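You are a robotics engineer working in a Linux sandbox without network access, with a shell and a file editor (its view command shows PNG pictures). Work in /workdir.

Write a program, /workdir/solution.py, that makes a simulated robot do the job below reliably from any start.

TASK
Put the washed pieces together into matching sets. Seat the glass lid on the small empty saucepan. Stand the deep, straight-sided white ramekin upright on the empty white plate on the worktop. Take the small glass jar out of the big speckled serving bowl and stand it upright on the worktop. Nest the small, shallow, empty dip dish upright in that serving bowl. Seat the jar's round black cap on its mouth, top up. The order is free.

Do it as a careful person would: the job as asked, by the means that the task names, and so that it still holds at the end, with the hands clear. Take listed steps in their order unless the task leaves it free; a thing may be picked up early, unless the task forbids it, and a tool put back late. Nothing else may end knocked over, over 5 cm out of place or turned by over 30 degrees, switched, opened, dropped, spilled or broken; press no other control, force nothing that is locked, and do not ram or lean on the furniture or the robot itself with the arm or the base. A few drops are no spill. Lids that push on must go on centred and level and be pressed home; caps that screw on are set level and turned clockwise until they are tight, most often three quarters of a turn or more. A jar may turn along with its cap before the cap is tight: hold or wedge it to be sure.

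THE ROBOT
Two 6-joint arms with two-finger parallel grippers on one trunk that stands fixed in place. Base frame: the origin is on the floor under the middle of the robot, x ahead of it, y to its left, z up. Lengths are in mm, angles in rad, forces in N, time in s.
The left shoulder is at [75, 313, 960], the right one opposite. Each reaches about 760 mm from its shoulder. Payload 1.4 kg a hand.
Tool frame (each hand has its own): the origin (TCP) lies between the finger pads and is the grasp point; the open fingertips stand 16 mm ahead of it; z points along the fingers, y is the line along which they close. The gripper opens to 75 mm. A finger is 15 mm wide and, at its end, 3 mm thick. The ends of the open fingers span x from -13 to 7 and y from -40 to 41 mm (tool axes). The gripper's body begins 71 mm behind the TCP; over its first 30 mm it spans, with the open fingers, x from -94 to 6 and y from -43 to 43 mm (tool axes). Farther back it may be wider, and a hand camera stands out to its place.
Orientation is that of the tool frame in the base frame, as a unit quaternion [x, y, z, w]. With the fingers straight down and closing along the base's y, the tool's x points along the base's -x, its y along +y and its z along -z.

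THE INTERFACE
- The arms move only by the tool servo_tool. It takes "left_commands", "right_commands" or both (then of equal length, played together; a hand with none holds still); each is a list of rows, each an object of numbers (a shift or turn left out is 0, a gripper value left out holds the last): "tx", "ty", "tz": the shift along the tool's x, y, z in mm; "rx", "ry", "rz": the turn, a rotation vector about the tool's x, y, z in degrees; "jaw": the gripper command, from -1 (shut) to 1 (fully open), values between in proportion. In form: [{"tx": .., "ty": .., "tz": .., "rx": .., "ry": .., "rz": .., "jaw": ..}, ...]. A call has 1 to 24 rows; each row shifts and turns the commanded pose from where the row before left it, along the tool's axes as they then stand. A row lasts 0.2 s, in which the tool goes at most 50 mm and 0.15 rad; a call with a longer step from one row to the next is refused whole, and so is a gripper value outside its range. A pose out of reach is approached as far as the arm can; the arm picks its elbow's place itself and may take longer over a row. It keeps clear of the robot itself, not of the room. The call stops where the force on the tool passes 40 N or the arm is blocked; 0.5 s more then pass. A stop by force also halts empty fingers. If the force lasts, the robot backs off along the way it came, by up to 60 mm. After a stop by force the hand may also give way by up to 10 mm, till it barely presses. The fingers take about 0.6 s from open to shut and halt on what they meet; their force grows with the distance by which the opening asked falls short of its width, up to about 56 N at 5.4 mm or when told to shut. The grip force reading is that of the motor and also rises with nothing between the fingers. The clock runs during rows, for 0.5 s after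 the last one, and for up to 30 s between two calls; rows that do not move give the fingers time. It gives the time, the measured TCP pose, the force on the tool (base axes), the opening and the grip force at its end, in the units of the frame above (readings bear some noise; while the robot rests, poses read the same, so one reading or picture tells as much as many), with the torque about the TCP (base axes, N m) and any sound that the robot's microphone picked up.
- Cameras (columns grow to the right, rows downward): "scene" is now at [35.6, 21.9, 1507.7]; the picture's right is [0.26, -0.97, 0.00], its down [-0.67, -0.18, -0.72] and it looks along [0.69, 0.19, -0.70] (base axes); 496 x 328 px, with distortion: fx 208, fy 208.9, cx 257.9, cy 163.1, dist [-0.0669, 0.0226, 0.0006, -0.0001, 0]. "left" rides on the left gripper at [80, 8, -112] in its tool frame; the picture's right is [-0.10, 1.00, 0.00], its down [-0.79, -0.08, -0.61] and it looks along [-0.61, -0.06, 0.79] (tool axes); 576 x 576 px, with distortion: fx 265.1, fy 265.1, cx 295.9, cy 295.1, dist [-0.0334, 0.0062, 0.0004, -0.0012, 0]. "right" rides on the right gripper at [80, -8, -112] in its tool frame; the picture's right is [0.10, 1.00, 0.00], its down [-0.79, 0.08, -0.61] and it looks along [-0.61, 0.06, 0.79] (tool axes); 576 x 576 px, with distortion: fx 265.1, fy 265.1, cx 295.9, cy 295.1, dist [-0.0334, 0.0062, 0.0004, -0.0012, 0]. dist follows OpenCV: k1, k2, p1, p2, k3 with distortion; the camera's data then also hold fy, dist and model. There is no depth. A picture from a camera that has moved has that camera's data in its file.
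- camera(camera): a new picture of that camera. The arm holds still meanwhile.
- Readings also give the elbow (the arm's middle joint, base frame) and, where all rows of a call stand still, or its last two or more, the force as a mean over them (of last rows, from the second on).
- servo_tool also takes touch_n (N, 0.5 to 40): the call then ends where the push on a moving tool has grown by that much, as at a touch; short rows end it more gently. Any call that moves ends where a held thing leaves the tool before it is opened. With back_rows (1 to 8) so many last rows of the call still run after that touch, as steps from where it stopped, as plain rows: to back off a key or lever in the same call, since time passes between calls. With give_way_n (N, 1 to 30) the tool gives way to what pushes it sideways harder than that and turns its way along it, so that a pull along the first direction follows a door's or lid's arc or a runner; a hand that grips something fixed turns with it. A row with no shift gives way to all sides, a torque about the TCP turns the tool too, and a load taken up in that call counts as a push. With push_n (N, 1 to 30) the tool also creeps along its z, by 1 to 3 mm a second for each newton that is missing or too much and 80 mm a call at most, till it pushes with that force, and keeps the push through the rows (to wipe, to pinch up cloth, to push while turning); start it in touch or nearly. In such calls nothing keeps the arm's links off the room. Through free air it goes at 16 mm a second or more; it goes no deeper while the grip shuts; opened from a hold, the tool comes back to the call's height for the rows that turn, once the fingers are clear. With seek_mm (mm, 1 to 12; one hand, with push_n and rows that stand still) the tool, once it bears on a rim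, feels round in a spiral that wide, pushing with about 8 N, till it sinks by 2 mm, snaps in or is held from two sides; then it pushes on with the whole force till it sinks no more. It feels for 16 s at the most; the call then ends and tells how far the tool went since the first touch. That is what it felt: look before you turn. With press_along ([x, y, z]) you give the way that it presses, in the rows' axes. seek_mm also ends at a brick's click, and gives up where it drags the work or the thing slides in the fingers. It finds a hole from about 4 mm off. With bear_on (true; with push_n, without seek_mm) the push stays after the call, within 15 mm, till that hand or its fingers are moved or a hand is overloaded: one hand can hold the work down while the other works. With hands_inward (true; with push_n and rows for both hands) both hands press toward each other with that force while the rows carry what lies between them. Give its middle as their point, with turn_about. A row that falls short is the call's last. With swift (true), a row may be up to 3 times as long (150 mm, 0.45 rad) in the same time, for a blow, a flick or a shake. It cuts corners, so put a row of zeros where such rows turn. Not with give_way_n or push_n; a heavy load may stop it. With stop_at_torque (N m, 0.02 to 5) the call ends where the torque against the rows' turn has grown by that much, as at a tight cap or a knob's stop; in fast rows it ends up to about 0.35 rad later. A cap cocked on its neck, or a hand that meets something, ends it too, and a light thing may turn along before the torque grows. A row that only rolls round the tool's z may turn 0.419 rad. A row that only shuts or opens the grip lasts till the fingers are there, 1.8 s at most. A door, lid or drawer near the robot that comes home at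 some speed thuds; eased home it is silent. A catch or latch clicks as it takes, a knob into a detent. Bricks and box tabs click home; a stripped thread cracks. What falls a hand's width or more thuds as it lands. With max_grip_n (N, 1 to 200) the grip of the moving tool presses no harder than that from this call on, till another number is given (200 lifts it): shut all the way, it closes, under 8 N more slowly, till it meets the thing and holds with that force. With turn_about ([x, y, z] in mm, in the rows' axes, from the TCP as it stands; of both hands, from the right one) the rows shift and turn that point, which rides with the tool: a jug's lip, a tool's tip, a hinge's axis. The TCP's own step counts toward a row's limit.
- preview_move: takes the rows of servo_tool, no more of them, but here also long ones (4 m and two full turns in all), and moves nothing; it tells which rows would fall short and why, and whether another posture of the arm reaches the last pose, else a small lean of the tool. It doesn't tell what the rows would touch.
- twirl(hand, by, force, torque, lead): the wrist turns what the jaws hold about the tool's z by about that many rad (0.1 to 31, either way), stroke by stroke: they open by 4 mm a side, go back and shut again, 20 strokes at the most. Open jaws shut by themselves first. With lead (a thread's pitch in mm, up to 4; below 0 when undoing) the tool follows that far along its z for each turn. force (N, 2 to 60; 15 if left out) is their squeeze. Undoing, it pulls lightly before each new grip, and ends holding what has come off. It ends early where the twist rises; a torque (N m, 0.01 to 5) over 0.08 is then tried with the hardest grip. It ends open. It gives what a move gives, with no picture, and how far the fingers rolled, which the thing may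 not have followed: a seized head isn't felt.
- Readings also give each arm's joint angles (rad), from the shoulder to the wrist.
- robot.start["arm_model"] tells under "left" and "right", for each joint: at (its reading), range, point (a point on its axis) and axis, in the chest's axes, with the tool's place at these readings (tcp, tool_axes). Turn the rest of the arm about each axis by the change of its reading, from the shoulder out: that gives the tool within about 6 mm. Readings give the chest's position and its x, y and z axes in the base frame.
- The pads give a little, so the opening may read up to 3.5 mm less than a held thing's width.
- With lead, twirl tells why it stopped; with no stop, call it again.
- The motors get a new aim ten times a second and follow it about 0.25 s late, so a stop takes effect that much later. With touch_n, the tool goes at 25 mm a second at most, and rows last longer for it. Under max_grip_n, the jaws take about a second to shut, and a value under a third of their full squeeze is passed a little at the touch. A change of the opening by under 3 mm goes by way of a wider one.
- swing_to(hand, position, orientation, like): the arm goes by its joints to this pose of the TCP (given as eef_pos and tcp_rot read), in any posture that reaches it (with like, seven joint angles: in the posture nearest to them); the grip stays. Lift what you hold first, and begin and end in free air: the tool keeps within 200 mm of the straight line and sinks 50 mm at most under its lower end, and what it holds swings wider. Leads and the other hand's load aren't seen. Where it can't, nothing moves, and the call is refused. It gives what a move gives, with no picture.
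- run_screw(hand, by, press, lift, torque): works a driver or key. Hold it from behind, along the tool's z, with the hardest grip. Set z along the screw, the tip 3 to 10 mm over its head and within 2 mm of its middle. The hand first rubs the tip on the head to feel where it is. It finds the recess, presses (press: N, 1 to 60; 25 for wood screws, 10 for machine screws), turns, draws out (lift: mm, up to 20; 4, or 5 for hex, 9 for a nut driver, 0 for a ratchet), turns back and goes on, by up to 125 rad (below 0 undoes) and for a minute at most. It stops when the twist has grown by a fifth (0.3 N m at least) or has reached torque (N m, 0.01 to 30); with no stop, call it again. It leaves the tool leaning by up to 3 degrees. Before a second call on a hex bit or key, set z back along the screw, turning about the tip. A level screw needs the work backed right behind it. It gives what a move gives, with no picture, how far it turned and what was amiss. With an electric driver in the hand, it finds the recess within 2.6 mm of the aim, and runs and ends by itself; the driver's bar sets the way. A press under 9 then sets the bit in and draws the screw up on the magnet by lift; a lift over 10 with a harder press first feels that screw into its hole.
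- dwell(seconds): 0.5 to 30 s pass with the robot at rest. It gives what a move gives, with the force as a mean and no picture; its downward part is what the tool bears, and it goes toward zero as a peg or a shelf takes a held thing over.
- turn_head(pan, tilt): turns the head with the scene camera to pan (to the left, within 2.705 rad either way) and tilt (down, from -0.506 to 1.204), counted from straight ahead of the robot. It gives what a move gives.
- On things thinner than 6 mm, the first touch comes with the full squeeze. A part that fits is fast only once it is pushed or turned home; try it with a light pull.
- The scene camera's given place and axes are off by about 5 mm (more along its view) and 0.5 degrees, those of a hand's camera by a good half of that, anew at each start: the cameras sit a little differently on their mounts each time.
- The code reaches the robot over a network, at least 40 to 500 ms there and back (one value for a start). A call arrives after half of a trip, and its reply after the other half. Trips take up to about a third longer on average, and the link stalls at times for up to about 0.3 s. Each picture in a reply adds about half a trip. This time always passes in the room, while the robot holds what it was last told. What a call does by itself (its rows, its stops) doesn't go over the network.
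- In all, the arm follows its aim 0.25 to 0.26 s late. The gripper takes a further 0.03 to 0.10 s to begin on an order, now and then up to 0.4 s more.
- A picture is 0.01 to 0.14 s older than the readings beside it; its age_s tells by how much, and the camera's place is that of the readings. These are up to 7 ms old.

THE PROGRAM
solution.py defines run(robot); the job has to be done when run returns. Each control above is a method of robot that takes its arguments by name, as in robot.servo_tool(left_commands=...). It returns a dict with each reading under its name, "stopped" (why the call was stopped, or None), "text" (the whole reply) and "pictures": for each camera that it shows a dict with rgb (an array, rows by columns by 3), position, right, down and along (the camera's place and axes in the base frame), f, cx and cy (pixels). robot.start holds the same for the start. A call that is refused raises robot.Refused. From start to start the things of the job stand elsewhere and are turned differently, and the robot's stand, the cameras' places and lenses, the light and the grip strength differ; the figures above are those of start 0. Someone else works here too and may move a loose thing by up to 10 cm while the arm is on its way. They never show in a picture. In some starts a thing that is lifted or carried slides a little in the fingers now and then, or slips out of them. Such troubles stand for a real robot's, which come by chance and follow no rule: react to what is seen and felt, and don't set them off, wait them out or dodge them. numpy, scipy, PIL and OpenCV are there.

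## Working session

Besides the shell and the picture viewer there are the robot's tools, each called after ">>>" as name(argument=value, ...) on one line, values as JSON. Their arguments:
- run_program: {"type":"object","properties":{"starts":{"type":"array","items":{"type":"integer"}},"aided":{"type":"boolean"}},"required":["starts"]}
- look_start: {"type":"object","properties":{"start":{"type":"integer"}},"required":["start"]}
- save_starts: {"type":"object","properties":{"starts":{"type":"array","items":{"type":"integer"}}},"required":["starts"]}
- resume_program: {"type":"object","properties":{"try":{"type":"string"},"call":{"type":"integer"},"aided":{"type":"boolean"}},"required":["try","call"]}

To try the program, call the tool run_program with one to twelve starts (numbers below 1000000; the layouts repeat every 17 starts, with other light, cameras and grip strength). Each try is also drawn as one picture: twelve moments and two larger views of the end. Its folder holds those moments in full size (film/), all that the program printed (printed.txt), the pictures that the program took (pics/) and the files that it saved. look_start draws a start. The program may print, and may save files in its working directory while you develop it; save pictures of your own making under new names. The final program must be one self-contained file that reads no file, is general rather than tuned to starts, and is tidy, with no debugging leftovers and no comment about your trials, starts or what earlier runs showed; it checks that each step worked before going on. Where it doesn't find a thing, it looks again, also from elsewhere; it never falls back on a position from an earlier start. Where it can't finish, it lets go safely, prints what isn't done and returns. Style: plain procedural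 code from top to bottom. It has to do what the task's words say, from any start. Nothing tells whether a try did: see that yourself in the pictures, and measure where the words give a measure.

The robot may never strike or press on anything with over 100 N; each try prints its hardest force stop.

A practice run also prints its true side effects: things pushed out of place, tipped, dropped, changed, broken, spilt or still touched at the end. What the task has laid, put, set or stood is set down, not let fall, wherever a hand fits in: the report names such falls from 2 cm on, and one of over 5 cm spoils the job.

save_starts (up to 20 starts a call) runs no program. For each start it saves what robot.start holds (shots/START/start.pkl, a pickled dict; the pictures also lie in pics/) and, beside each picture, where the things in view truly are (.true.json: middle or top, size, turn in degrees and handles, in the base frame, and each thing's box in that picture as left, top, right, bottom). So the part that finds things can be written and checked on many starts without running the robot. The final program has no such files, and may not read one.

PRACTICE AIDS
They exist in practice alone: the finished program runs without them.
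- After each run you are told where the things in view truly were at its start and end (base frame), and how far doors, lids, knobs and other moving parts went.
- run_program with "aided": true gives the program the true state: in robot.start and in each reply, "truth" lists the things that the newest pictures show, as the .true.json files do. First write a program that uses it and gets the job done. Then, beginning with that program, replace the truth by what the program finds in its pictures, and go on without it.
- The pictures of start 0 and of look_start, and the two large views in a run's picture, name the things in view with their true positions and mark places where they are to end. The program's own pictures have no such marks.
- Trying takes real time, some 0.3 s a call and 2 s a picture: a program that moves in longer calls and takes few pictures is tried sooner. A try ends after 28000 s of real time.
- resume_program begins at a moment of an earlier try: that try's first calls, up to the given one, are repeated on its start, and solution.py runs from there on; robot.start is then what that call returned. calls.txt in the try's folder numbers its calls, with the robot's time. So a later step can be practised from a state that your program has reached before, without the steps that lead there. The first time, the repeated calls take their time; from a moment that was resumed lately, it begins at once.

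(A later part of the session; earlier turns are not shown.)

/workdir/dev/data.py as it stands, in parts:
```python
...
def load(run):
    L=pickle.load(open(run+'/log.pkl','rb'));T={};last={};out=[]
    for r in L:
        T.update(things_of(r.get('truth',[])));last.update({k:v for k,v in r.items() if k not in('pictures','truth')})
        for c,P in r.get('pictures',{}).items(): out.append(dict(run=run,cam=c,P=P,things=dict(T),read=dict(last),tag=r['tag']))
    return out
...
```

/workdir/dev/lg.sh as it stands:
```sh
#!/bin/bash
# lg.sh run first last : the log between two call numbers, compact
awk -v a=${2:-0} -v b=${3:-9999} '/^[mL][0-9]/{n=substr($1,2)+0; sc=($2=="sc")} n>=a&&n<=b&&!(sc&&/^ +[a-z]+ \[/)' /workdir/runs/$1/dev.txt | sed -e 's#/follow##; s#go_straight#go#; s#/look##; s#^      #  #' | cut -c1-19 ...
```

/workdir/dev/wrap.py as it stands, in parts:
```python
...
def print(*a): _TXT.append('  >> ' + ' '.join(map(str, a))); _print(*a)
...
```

```bash
cd /workdir/dev; ./lg.sh 015_start8 118 195
```

```text
m118 t235 r pick_up/straddle/travel [451 -5 950] short[-1.5 -0.3 -1.7] F[-1 1 1] o74.8/0
m119 t237 r pick_up/straddle/go [453 -5 938] short[0.3 -1.4 -1.7] F[5 5 2] o74.8/0
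L120 ri pick_up/straddle/look d1/0.2 cap* 0.78/57 gain [-0] | cap [455.0 -2.6 900.0] t0.0 err[5.0 7.4 0.2] tt0
m121 t240 r pick_up/straddle/settle/go [452 -4 939] short[-1.1 -0.3 -1.0] F[-6 -6 -3] o74.8/0
m122 t242 r pick_up/straddle/go [454 -3 922] short[1.2 1.3 3.8] F[-0 0 2] o74.8/0
L123 ri pick_up/straddle/look d1/0.2 cap* 0.76/64 gain [0] | cap [455.4 -2.6 900.0] t0.1 err[5.4 7.4 0.2] tt0
m124 t244 r pick_up/straddle/settle/go [452 -4 918] short[-1.3 -0.1 -0.2] F[-3 -2 -0] o74.8/0
m125 t246 r pick_up/pinch/set_fingers [452 -4 918] short[-1.3 -0.1 -0.2] F[-0 -1 2] o49.1/52
m126 t248 r pick_up/go [453 -6 948] short[0.7 -1.4 -4.4] F[-4 -2 -2] o49.1/52
L127 ri pick_up/look d1/0.1 cap* 0.84/27 gain [-1] | cap [454.7 -4.2 930.7] t0.5 err[4.7 6.8 -0.0] tt0
m128 t251 r set_down/travel [452 -7 987] short[-0.2 -0.2 2.9] F[-5 -3 -4] o49.1/51
m129 t254 r set_down/travel [416 -133 1042] short[0.2 0.2 0.1] F[4 2 1] o49.1/52
L130 ri set_down/look d0/0.1 jar* 0.70/140 cap* 0.82/27 gain [-0 0] | cap [419.2 -131.9 1024.7] t0.2 err[7.2 5.1 -1.0] tt1 | jar [420.2 -131.4 899.7] t0.5 err[7.2 5.2 -0.3] tt0
m131 t257 r set_down/go [417 -133 1009] short[0.2 -0.5 0.1] F[4 2 2] o49.1/52
L132 ri set_down/look d0/0.2 jar* 0.68/141 cap* 0.77/27 gain [-1 -1] | cap [420.5 -132.0 991.7] t0.3 err[7.6 5.1 -1.1] tt1 | jar [420.0 -131.3 899.7] t0.5 err[7.0 5.3 -0.3] tt0
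m133 t260 r set_down/lower/go [416 -133 998] short[-0.7 -0.2 0.7] F[3 2 1] o49.1/52
m134 t262 r set_down/lower [416 -133 995] short[1.5 1.2 0.6] F[1 0 2] o49.1/52
m135 t263 r set_down/lower [417 -133 995] short[1.9 0.0 3.1] F[4 2 7] o49.1/52
L136 ri set_down/look d0/0.1 jar* 0.65/118 cap* 0.82/27 gain [2 -1] | cap [419.8 -131.9 978.0] t0.5 err[6.9 5.0 -1.8] tt0 | jar [420.0 -131.6 899.7] t0.5 err[7.0 5.1 -0.3] tt0
m137 t266 r set_down/let_go/release [417 -133 996] short[1.5 1.2 3.9] F[3 2 3] o49.1/52
m138 t268 r set_down/let_go/release/set_fingers [417 -133 996] short[1.5 0.7 3.9] F[0 -0 -1] o75.0/0
m139 t270 r set_down/let_go/rise [417 -133 1027] short[0.2 0.1 -2.0] F[-3 -1 -2] o75.0/0
m140 t272 r set_down/inspect/travel [401 -139 1077] short[-1.8 0.6 -0.8] F[0 -1 -2] o75.0/0
L141 ri set_down/inspect/look d1/0.1 cap* 0.80/48 gain [-0] | cap [419.8 -131.8 978.6] t0.6 err[6.9 5.2 -1.2] tt0
m142 t277 r clear_hands/park/travel [228 -562 1082] short[-1.5 -1.8 2.4] F[3 -3 4] o75.0/0
L143 sc search_scene/search_scene d0/0.0 bow 0.77/113 pla 0.68/42 pan 0.56/38 lid 0.60/116 jar 0.62/32 cap 0.82/16 ram 0.58/52 dis 0.70/43
m145 t285 l tighten/inspect/travel [393 -120 1067] short[0.6 -4.1 -0.5] F[-2 3 -1] o75.0/0 M-0.02
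L146 le tighten/inspect/look d4/1.3 jar* 0.56/104 gain [5] | jar [420.0 -131.8 899.8] t0.5 err[7.1 4.9 -0.2] tt0 yaw -102.0 -68.0 z986.0
m147 t288 l tighten/straddle/travel [417 -128 1019] short[0.5 1.8 -3.1] F[3 -3 -0] o75.0/0 M-0.04
m148 t290 l tighten/straddle/go [416 -129 1013] short[-0.7 0.4 2.7] F[-0 0 2] o75.0/0 M0.04
L149 le tighten/straddle/look d3/0.4 jar* 0.64/123 gain [-2] | jar [419.3 -131.9 899.8] t0.5 err[6.3 4.7 -0.2] tt0 yaw -102.0 -68.0 z986.0
m150 t292 l tighten/straddle/settle/go [416 -129 1006] short[0.0 1.4 -4.4] F[-2 4 1] o75.0/0 M-0.03
m151 t294 l tighten/straddle/settle/go [417 -130 1013] short[1.2 -0.5 2.4] F[-0 0 -3] o75.0/0 M-0.05
m152 t297 l tighten/straddle/go [415 -130 929] short[-1.1 -0.6 1.7] F[-0 2 3] o75.0/0 M0.02
m153 t299 l tighten/pinch/set_fingers [415 -130 928] short[-1.4 -0.6 0.9] F[1 -1 1] o58.5/53 M-0.01
m155 t306 r tighten/inspect/travel [459 -142 1081] short[-1.4 1.1 -2.8] F[-4 -1 -3] o75.0/0 M-0.05
L156 ri tighten/inspect/look d2/0.2 bow 0.39/52 cap* 0.71/52 gain [1] | cap [419.3 -131.7 979.1] t0.2 err[5.3 4.3 -0.7] tt0 yaw -102.0 -69.0 z986.0
m157 t309 r tighten/straddle/travel [420 -136 1030] short[1.0 1.7 -0.6] F[3 0 1] o64.0/0 M0.07
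m158 t311 r tighten/straddle/go [419 -138 1019] short[0.3 -0.4 0.6] F[4 1 3] o64.0/0 M-0.01
L159 ri tighten/straddle/look d1/0.1 pan 0.44/52 cap* 0.72/57 gain [2] | cap [419.7 -130.9 979.1] t0.1 err[6.7 5.1 -0.7] tt0 yaw -102.0 -69.0 z986.0
m160 t313 r tighten/straddle/go [419 -136 992] short[-0.4 1.1 0.3] F[-1 -2 -1] o64.0/0 M0.00
L161 ri tighten/straddle/look d0/0.2 cap* 0.71/62 gain [-0] | cap [419.7 -130.5 979.1] t0.3 err[6.7 5.4 -0.7] tt0 yaw -102.0 -69.0 z986.0
m162 t316 r tighten/pinch/set_fingers [419 -135 992] short[-0.0 1.2 0.2] F[3 0 1] o49.7/24 M0.01
m163 t321 r tighten/turn_cap [415 -133 990] short[4.0 -0.1 5.3] F[-2 -3 -1] o49.7/23 M0.11
  >> stroke 75.00803365960665 0.11 -0.05
m164 t322 r tighten/release [416 -133 991] short[4.4 0.1 6.5] F[2 0 3] o49.7/23 M0.06
m165 t324 r tighten/release/set_fingers [415 -133 991] short[4.0 -0.1 5.8] F[2 1 1] o63.8/0 M0.01
m166 t328 r tighten [418 -135 990] short[-1.4 0.9 -2.4] F[-3 0 -2] o63.8/0 M-0.04
L167 ri tighten/look d1/0.1 jar 0.21/126 cap* 0.75/49 gain [8] MOVED | cap [414.9 -134.8 978.7] t0.5 err[5.8 5.2 -0.0] tt0 yaw -178.0 -70.0 z985.0
m168 t330 r tighten/settle/go [415 -141 992] short[0.2 -0.3 0.5] F[5 2 1] o63.8/0 M-0.06
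m169 t332 r tighten/pinch/set_fingers [415 -141 992] short[0.3 -0.3 0.4] F[2 2 0] o49.9/23 M-0.08
m170 t337 r tighten/turn_cap [409 -137 992] short[4.0 1.3 6.5] F[-2 -3 0] o49.9/22 M0.09
  >> stroke 74.88082184293238 0.09 -0.04
m171 t338 r tighten/release [409 -137 992] short[4.2 1.4 6.8] F[2 0 2] o49.9/23 M0.07
m172 t340 r tighten/release/set_fingers [409 -137 991] short[4.0 1.3 6.3] F[2 1 2] o63.8/0 M0.05
m173 t344 r tighten [414 -140 990] short[-1.0 0.5 -1.5] F[-6 -0 -3] o63.8/0 M-0.04
L174 ri tighten/look d0/0.0 jar 0.21/126 cap* 0.72/57 gain [0] | cap [414.5 -134.8 978.0] t0.6 err[6.4 6.2 -0.8] tt1 yaw 107.0 -70.0 z985.0
m175 t347 r tighten/pinch/set_fingers [414 -140 991] short[-0.5 0.4 -1.1] F[-1 0 -0] o49.7/24 M-0.01
m176 t352 r tighten/turn_cap [409 -137 990] short[4.0 1.0 6.2] F[-3 -3 0] o49.7/24 M0.10
  >> stroke 74.80580175524888 0.1 -0.04
m177 t353 r tighten/release [410 -137 990] short[4.2 0.8 6.5] F[2 0 2] o49.7/24 M0.07
m178 t355 r tighten/release/set_fingers [409 -136 990] short[3.7 1.8 6.5] F[2 0 2] o63.8/0 M0.00
m179 t359 r tighten [413 -142 989] short[-1.2 -1.1 -1.5] F[-2 -1 -0] o63.8/0 M0.00
L180 ri tighten/look d0/0.1 jar 0.23/116 cap* 0.68/55 gain [1] | cap [413.8 -134.6 977.6] t0.8 err[6.7 6.4 -0.2] tt1 yaw 32.0 -70.0 z984.0
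m181 t362 r tighten/pinch/set_fingers [414 -141 989] short[-0.7 -0.3 -1.8] F[-4 0 -0] o49.7/24 M-0.02
m182 t366 r tighten/turn_cap [406 -141 989] short[2.4 -2.8 7.2] F[-2 -6 1] o49.9/25 M0.65
  >> stroke 72.21175530631426 0.65 -0.64
m183 t368 r tighten/release [406 -141 989] short[2.4 -2.8 6.7] F[1 -1 2] o49.9/26 M0.27
m184 t370 r tighten/release/set_fingers [408 -141 990] short[3.8 -3.1 7.6] F[2 -1 1] o64.0/0 M0.04
m185 t372 r tighten/rise [406 -141 1044] short[-1.3 -0.1 -3.2] F[-2 -2 -3] o64.0/0 M0.04
m186 t376 r tighten/park/travel [227 -560 1078] short[-3.4 0.3 -2.1] F[2 -1 -0] o75.0/0 M-0.09
m187 t378 l tighten/release [409 -136 930] short[-5.5 -4.4 2.5] F[0 -0 -1] o57.4/46 M0.02
m188 t380 l tighten/release/set_fingers [409 -135 930] short[-5.4 -4.1 2.5] F[0 -1 -1] o75.0/0 M0.01
m189 t383 l tighten/rise [409 -136 1016] short[0.9 -0.1 -3.4] F[0 0 -3] o75.0/0 M0.00
m190 t386 l tighten/inspect/travel [385 -115 1071] short[-1.3 2.9 4.2] F[-2 4 -3] o75.0/0 M0.01
L191 le tighten/inspect/look d1/0.5 jar 0.26/100 cap* 0.78/49 gain [3] | cap [413.5 -133.8 977.0] t0.8 err[7.4 6.2 0.2] tt0 yaw -20.0 -77.0 z983.0
m193 t394 l clear_hands/park/travel [231 559 1081] short[1.0 -1.0 1.0] F[2 3 2] o75.0/0
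  >> Not done: cap.
```

View /workdir/runs/015_start8/film.png

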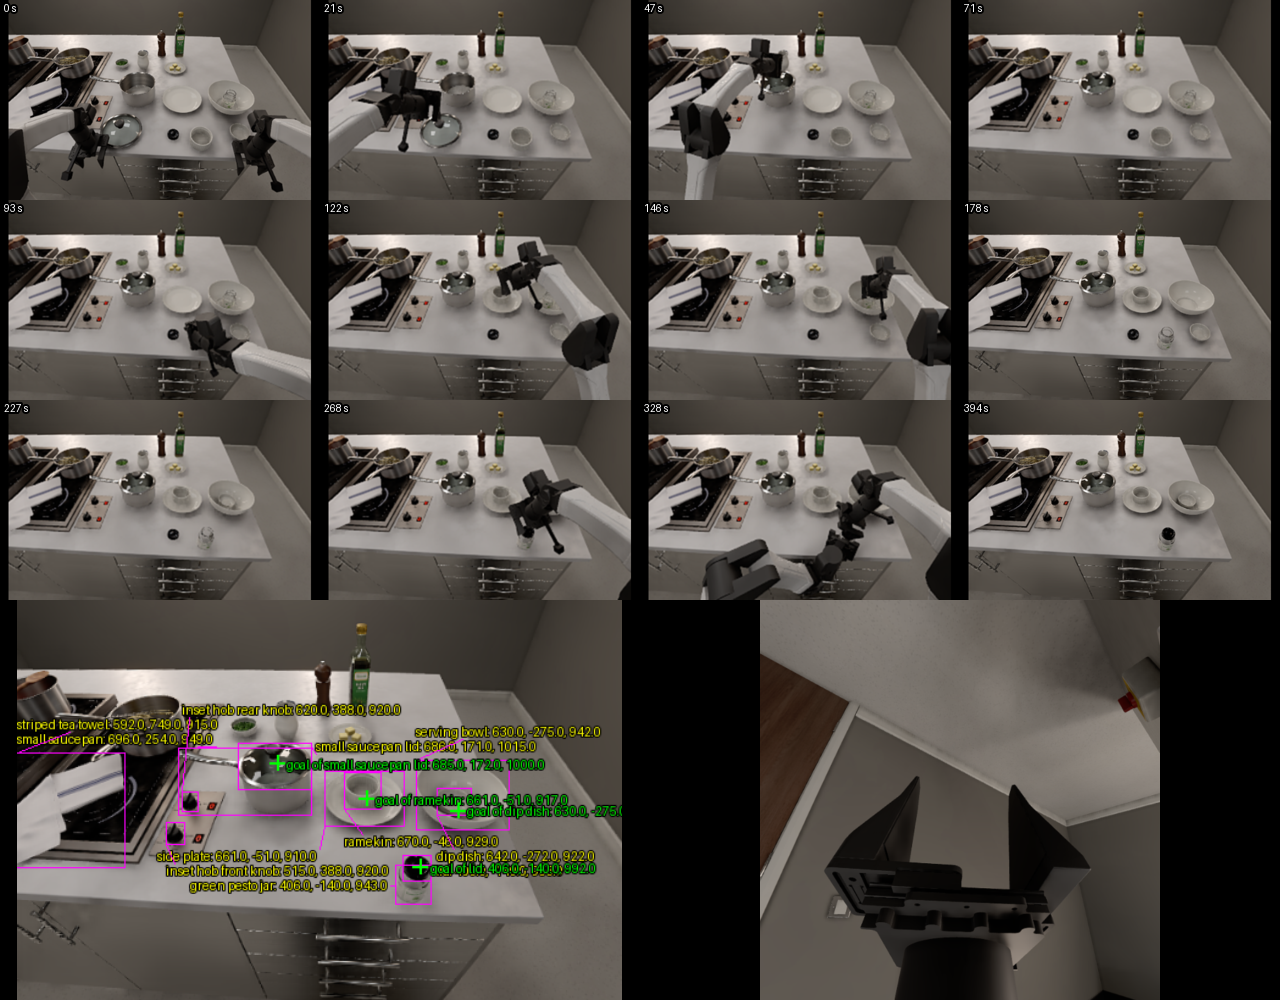

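```bash
cd /workdir/dev; python - <<'EOF'
import pickle
L=pickle.load(open('../runs/015_start8/log.pkl','rb'))
for e in L:
    if e['n'] in(176,182,183):
        print(e['n'],len(e['kw'].get('right_commands',[])),e['rep']['stopped'],'\n'.join(l for l in e['rep']['text'].split('\n') if not l.startswith(('left','chest','head','truth')))[:900]);print([k for k in e['rep']])
EOF
./lg.sh 015_start8 0 117 | grep -v "^m" | cut -c1-200
```

```text
176 18 None time: 351.6
right_eef_pos: [406.9, -141.0, 987.6]
right_tcp_rot: [-0.115, 0.962, 0.02, 0.248]
right_wrist_force: [-3.2, -3.4, 0.0]
right_moment: [0.09, -0.04, 0.1]
right_opening: 49.7
right_grip_force: 23.6
right_joint angles: [0.463, 0.131, 0.0, 1.688, 0.834, 1.696, 0.194]
right_elbow: [108.9, -275.9, 1222.2]
right joints allow a turn about the tool's z of: [0.698, -2.094]
['stopped', 'text', 'time', 'left_eef_pos', 'left_tcp_rot', 'left_wrist_force', 'left_moment', 'left_opening', 'left_grip_force', 'left_joint angles', 'left_elbow', 'right_eef_pos', 'right_tcp_rot', 'right_wrist_force', 'right_moment', 'right_opening', 'right_grip_force', 'right_joint angles', 'right_elbow', "right joints allow a turn about the tool's z of", 'chest position', 'chest axes', 'head pan, tilt', 'truth']
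182 18 None time: 366.2
right_eef_pos: [402.9, -144.3, 986.3]
right_tcp_rot: [-0.138, 0.96, 0.02, 0.243]
right_wrist_force: [-1.6, -5.5, 1.0]
right_moment: [0.26, 0.17, 0.65]
right_opening: 49.9
right_grip_force: 25.1
right_joint angles: [0.457, 0.119, 0.0, 1.703, 0.836, 1.681, 0.143]
right_elbow: [106.1, -277.0, 1222.2]
right joints allow a turn about the tool's z of: [0.698, -1.571]
['stopped', 'text', 'time', 'left_eef_pos', 'left_tcp_rot', 'left_wrist_force', 'left_moment', 'left_opening', 'left_grip_force', 'left_joint angles', 'left_elbow', 'right_eef_pos', 'right_tcp_rot', 'right_wrist_force', 'right_moment', 'right_opening', 'right_grip_force', 'right_joint angles', 'right_elbow', "right joints allow a turn about the tool's z of", 'chest position', 'chest axes', 'head pan, tilt', 'truth']
183 5 None time: 367.8
right_eef_pos: [403.2, -144.1, 986.6]
right_tcp_rot: [-0.142, 0.959, 0.02, 0.244]
right_wrist_force: [1.4, -1.1, 2.0]
right_moment: [0.19, 0.25, 0.27]
right_opening: 49.9
right_grip_force: 25.7
right_joint angles: [0.457, 0.119, 0.0, 1.705, 0.834, 1.679, 0.136]
right_elbow: [106.1, -277.0, 1222.2]
right joints allow a turn about the tool's z of: [0.873, -2.269]
['stopped', 'text', 'time', 'left_eef_pos', 'left_tcp_rot', 'left_wrist_force', 'left_moment', 'left_opening', 'left_grip_force', 'left_joint angles', 'left_elbow', 'right_eef_pos', 'right_tcp_rot', 'right_wrist_force', 'right_moment', 'right_opening', 'right_grip_force', 'right_joint angles', 'right_elbow', "right joints allow a turn about the tool's z of", 'chest position', 'chest axes', 'head pan, tilt', 'truth']
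L3 sc search_scene/search_scene d2/0.1 bow 0.77/110 pla 0.70/42 pan 0.62/97 lid 0.61/137 jar 0.64/35 cap 0.83/14 ram 0.67/76 dis 0.72/52
L7 le pick_up/inspect/look d6/2.2 lid* 0.72/287 gain [5] | lid [467.4 223.0 900.0] t0.0 err[5.4 8.0 -0.0] tt0
L10 le pick_up/straddle/look d1/0.3 lid* 0.71/355 gain [-0] | lid [467.3 222.8 900.0] t0.0 err[5.3 7.8 -0.0] tt0
L13 le pick_up/straddle/look d0/0.1 lid* 0.65/409 gain [0] | lid [466.9 222.5 900.0] t0.0 err[4.9 7.5 -0.0] tt0
L17 le pick_up/look d1/0.2 lid* 0.67/395 gain [1] | lid [464.4 224.6 931.4] t1.4 err[5.1 7.5 0.4] tt1
L20 le set_down/look d5/0.4 pla 0.40/21 pan* 0.71/65 lid* 0.62/396 gain [2 0] | lid [687.0 178.0 1030.6] t0.4 err[4.9 8.1 -1.4] tt0 | pan [688.9 179.4 900.0] t0.0 err[4.4 7.5 -2.2] tt0
L23 le set_down/look d1/0.1 pla 0.44/20 pan* 0.55/112 lid* 0.63/395 gain [2 3] | lid [689.3 180.0 1001.6] t0.3 err[5.2 9.2 -1.4] tt0 | pan [689.2 181.4 900.0] t0.0 err[4.7 9.6 -2.2] tt0
L26 le set_down/look d1/0.1 pan* 0.68/42 lid* 0.69/364 gain [-4 -2] | lid [690.5 181.5 985.1] t0.2 err[5.5 9.5 -1.9] tt0 | pan [689.2 181.9 900.0] t0.0 err[4.7 10.1 -2.2] tt0
L31 le set_down/inspect/look d2/0.4 lid* 0.67/260 gain [0] | lid [691.2 180.7 985.9] t0.0 err[5.2 9.7 -0.1] tt0
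L33 sc search_scene/search_scene d1/0.1 bow 0.77/112 pla 0.70/42 pan 0.56/40 lid 0.61/117 jar 0.65/35 cap 0.82/14 ram 0.68/76 dis 0.72/52
L37 ri pick_up/inspect/look d4/2.5 ram* 0.64/222 gain [-42] | ramekin [427.3 -116.6 900.1] t0.0 err[5.3 4.4 0.1] tt0
L40 ri pick_up/straddle/look d1/0.2 ram* 0.62/259 gain [-1] | ramekin [426.9 -116.8 900.1] t0.0 err[4.9 4.2 0.1] tt0
L42 ri pick_up/straddle/look d1/0.3 ram* 0.69/140 gain [1] | ramekin [427.2 -116.8 900.1] t0.0 err[5.2 4.2 0.1] tt0
L45 ri pick_up/look d1/0.1 ram* 0.73/116 gain [7] | ramekin [428.3 -113.5 933.6] t0.6 err[3.5 3.7 -0.4] tt1
L47 ri set_down/look d4/0.5 pla* 0.74/102 ram* 0.74/116 gain [-1 1] | ramekin [669.4 -43.6 952.1] t0.4 err[5.4 9.5 0.1] tt1 | plate [669.6 -36.3 900.1] t0.0 err[8.6 14.7 0.1] tt0
L50 ri set_down/look d2/0.1 pla* 0.65/104 ram* 0.74/115 gain [1 -0] | ramekin [668.3 -34.2 921.2] t0.1 err[5.2 9.8 1.2] tt0 | plate [669.5 -36.3 900.1] t0.1 err[8.5 14.7 0.1] tt0
L54 ri set_down/look d1/0.1 pla* 0.62/164 ram* 0.69/92 gain [4 5] | ramekin [674.9 -35.4 907.5] t0.9 err[5.6 10.5 0.5] tt1 | plate [668.9 -36.2 900.1] t0.1 err[7.9 14.8 0.1] tt0
L59 ri set_down/inspect/look d1/0.3 bow 0.25/96 pan 0.39/76 ram* 0.61/140 gain [-1] | ramekin [677.6 -33.5 905.2] t0.1 err[7.7 12.5 -0.8] tt0
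L61 sc search_scene/search_scene d0/0.0 bow 0.77/115 pla 0.60/42 pan 0.57/36 lid 0.60/116 jar 0.66/35 cap 0.82/14 ram 0.59/48 dis 0.72/52
L63 ri pick_up/inspect/look d4/0.6 lid 0.43/15 jar* 0.67/134 gain [-1] | jar [637.4 -267.7 906.8] t0.0 err[7.4 7.3 -0.2] tt0
L66 ri pick_up/straddle/look d1/0.2 jar* 0.62/163 gain [0] | jar [637.4 -267.8 906.8] t0.0 err[7.4 7.1 -0.2] tt0
L69 ri pick_up/straddle/look d1/0.1 jar* 0.69/82 gain [6] | jar [638.0 -268.1 906.8] t0.0 err[8.0 6.8 -0.2] tt0
L72 ri pick_up/look d1/0.1 jar* 0.71/150 gain [-0] | jar [636.9 -267.8 940.6] t0.5 err[9.1 6.8 -0.4] tt1
L76 ri set_down/look d1/0.2 jar* 0.70/151 gain [2] | jar [416.4 -136.7 944.6] t0.9 err[7.0 3.8 -0.4] tt1
L78 ri set_down/look d1/0.2 jar* 0.72/151 gain [2] | jar [419.0 -136.5 917.0] t0.1 err[6.0 4.5 -0.0] tt1
L81 ri set_down/look d1/0.1 jar* 0.71/151 gain [-0] | jar [418.9 -132.2 899.9] t0.6 err[5.6 4.5 -0.1] tt0
L86 ri set_down/inspect/look d1/0.3 jar* 0.67/142 gain [0] | jar [418.9 -132.1 899.1] t0.5 err[6.3 4.9 -0.9] tt0
L88 sc search_scene/search_scene d0/0.0 bow 0.76/115 pla 0.64/42 pan 0.58/37 lid 0.59/117 jar 0.72/49 cap 0.82/14 ram 0.57/48 dis 0.72/52
L90 ri pick_up/inspect/look d1/0.2 dis* 0.73/172 gain [0] | dish [467.4 -284.6 899.9] t0.0 err[7.4 5.4 -0.1] tt0
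L93 ri pick_up/straddle/look d1/0.1 lid 0.35/5 dis* 0.76/201 gain [-3] | dish [467.6 -284.8 899.9] t0.0 err[7.6 5.2 -0.1] tt0
L95 ri pick_up/straddle/look d2/0.1 pan 0.22/10 dis* 0.73/196 gain [-1] | dish [467.7 -284.9 899.8] t0.0 err[7.7 5.1 -0.2] tt0
L98 ri pick_up/look d1/0.2 dis* 0.74/168 gain [3] | dish [468.0 -285.9 929.9] t3.0 err[8.4 5.5 -0.1] tt3
L102 ri set_down/look d1/0.3 bow* 0.60/286 dis* 0.73/170 gain [2 0] | dish [650.0 -269.1 944.9] t1.0 err[7.3 7.9 -0.1] tt1 | bowl [637.0 -267.5 900.4] t0.1 err[7.0 7.4 0.9] tt0
L104 ri set_down/look d0/0.0 bow* 0.60/283 dis* 0.72/170 gain [-0 -2] | dish [649.1 -267.1 926.4] t0.1 err[7.1 6.9 0.4] tt0 | bowl [637.0 -267.4 900.4] t0.1 err[6.9 7.6 0.9] tt0
L107 ri set_down/look d1/0.1 bow* 0.64/213 dis* 0.82/51 gain [1 6] | dish [650.6 -266.5 906.4] t0.6 err[7.5 6.5 -0.7] tt1 | bowl [636.2 -268.0 900.4] t0.1 err[6.2 7.0 0.9] tt0
L113 ri set_down/inspect/look d1/0.3 dis* 0.78/132 gain [1] | dish [650.0 -264.3 906.2] t0.2 err[8.0 7.7 -0.8] tt0
L115 sc search_scene/search_scene d1/0.1 bow 0.77/115 pla 0.65/42 pan 0.57/39 lid 0.59/116 jar 0.72/49 cap 0.82/14 ram 0.58/48 dis 0.71/43
L117 ri pick_up/inspect/look d1/0.2 cap* 0.81/50 gain [-1] | cap [455.0 -2.6 900.0] t0.0 err[5.0 7.4 0.3] tt0
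```

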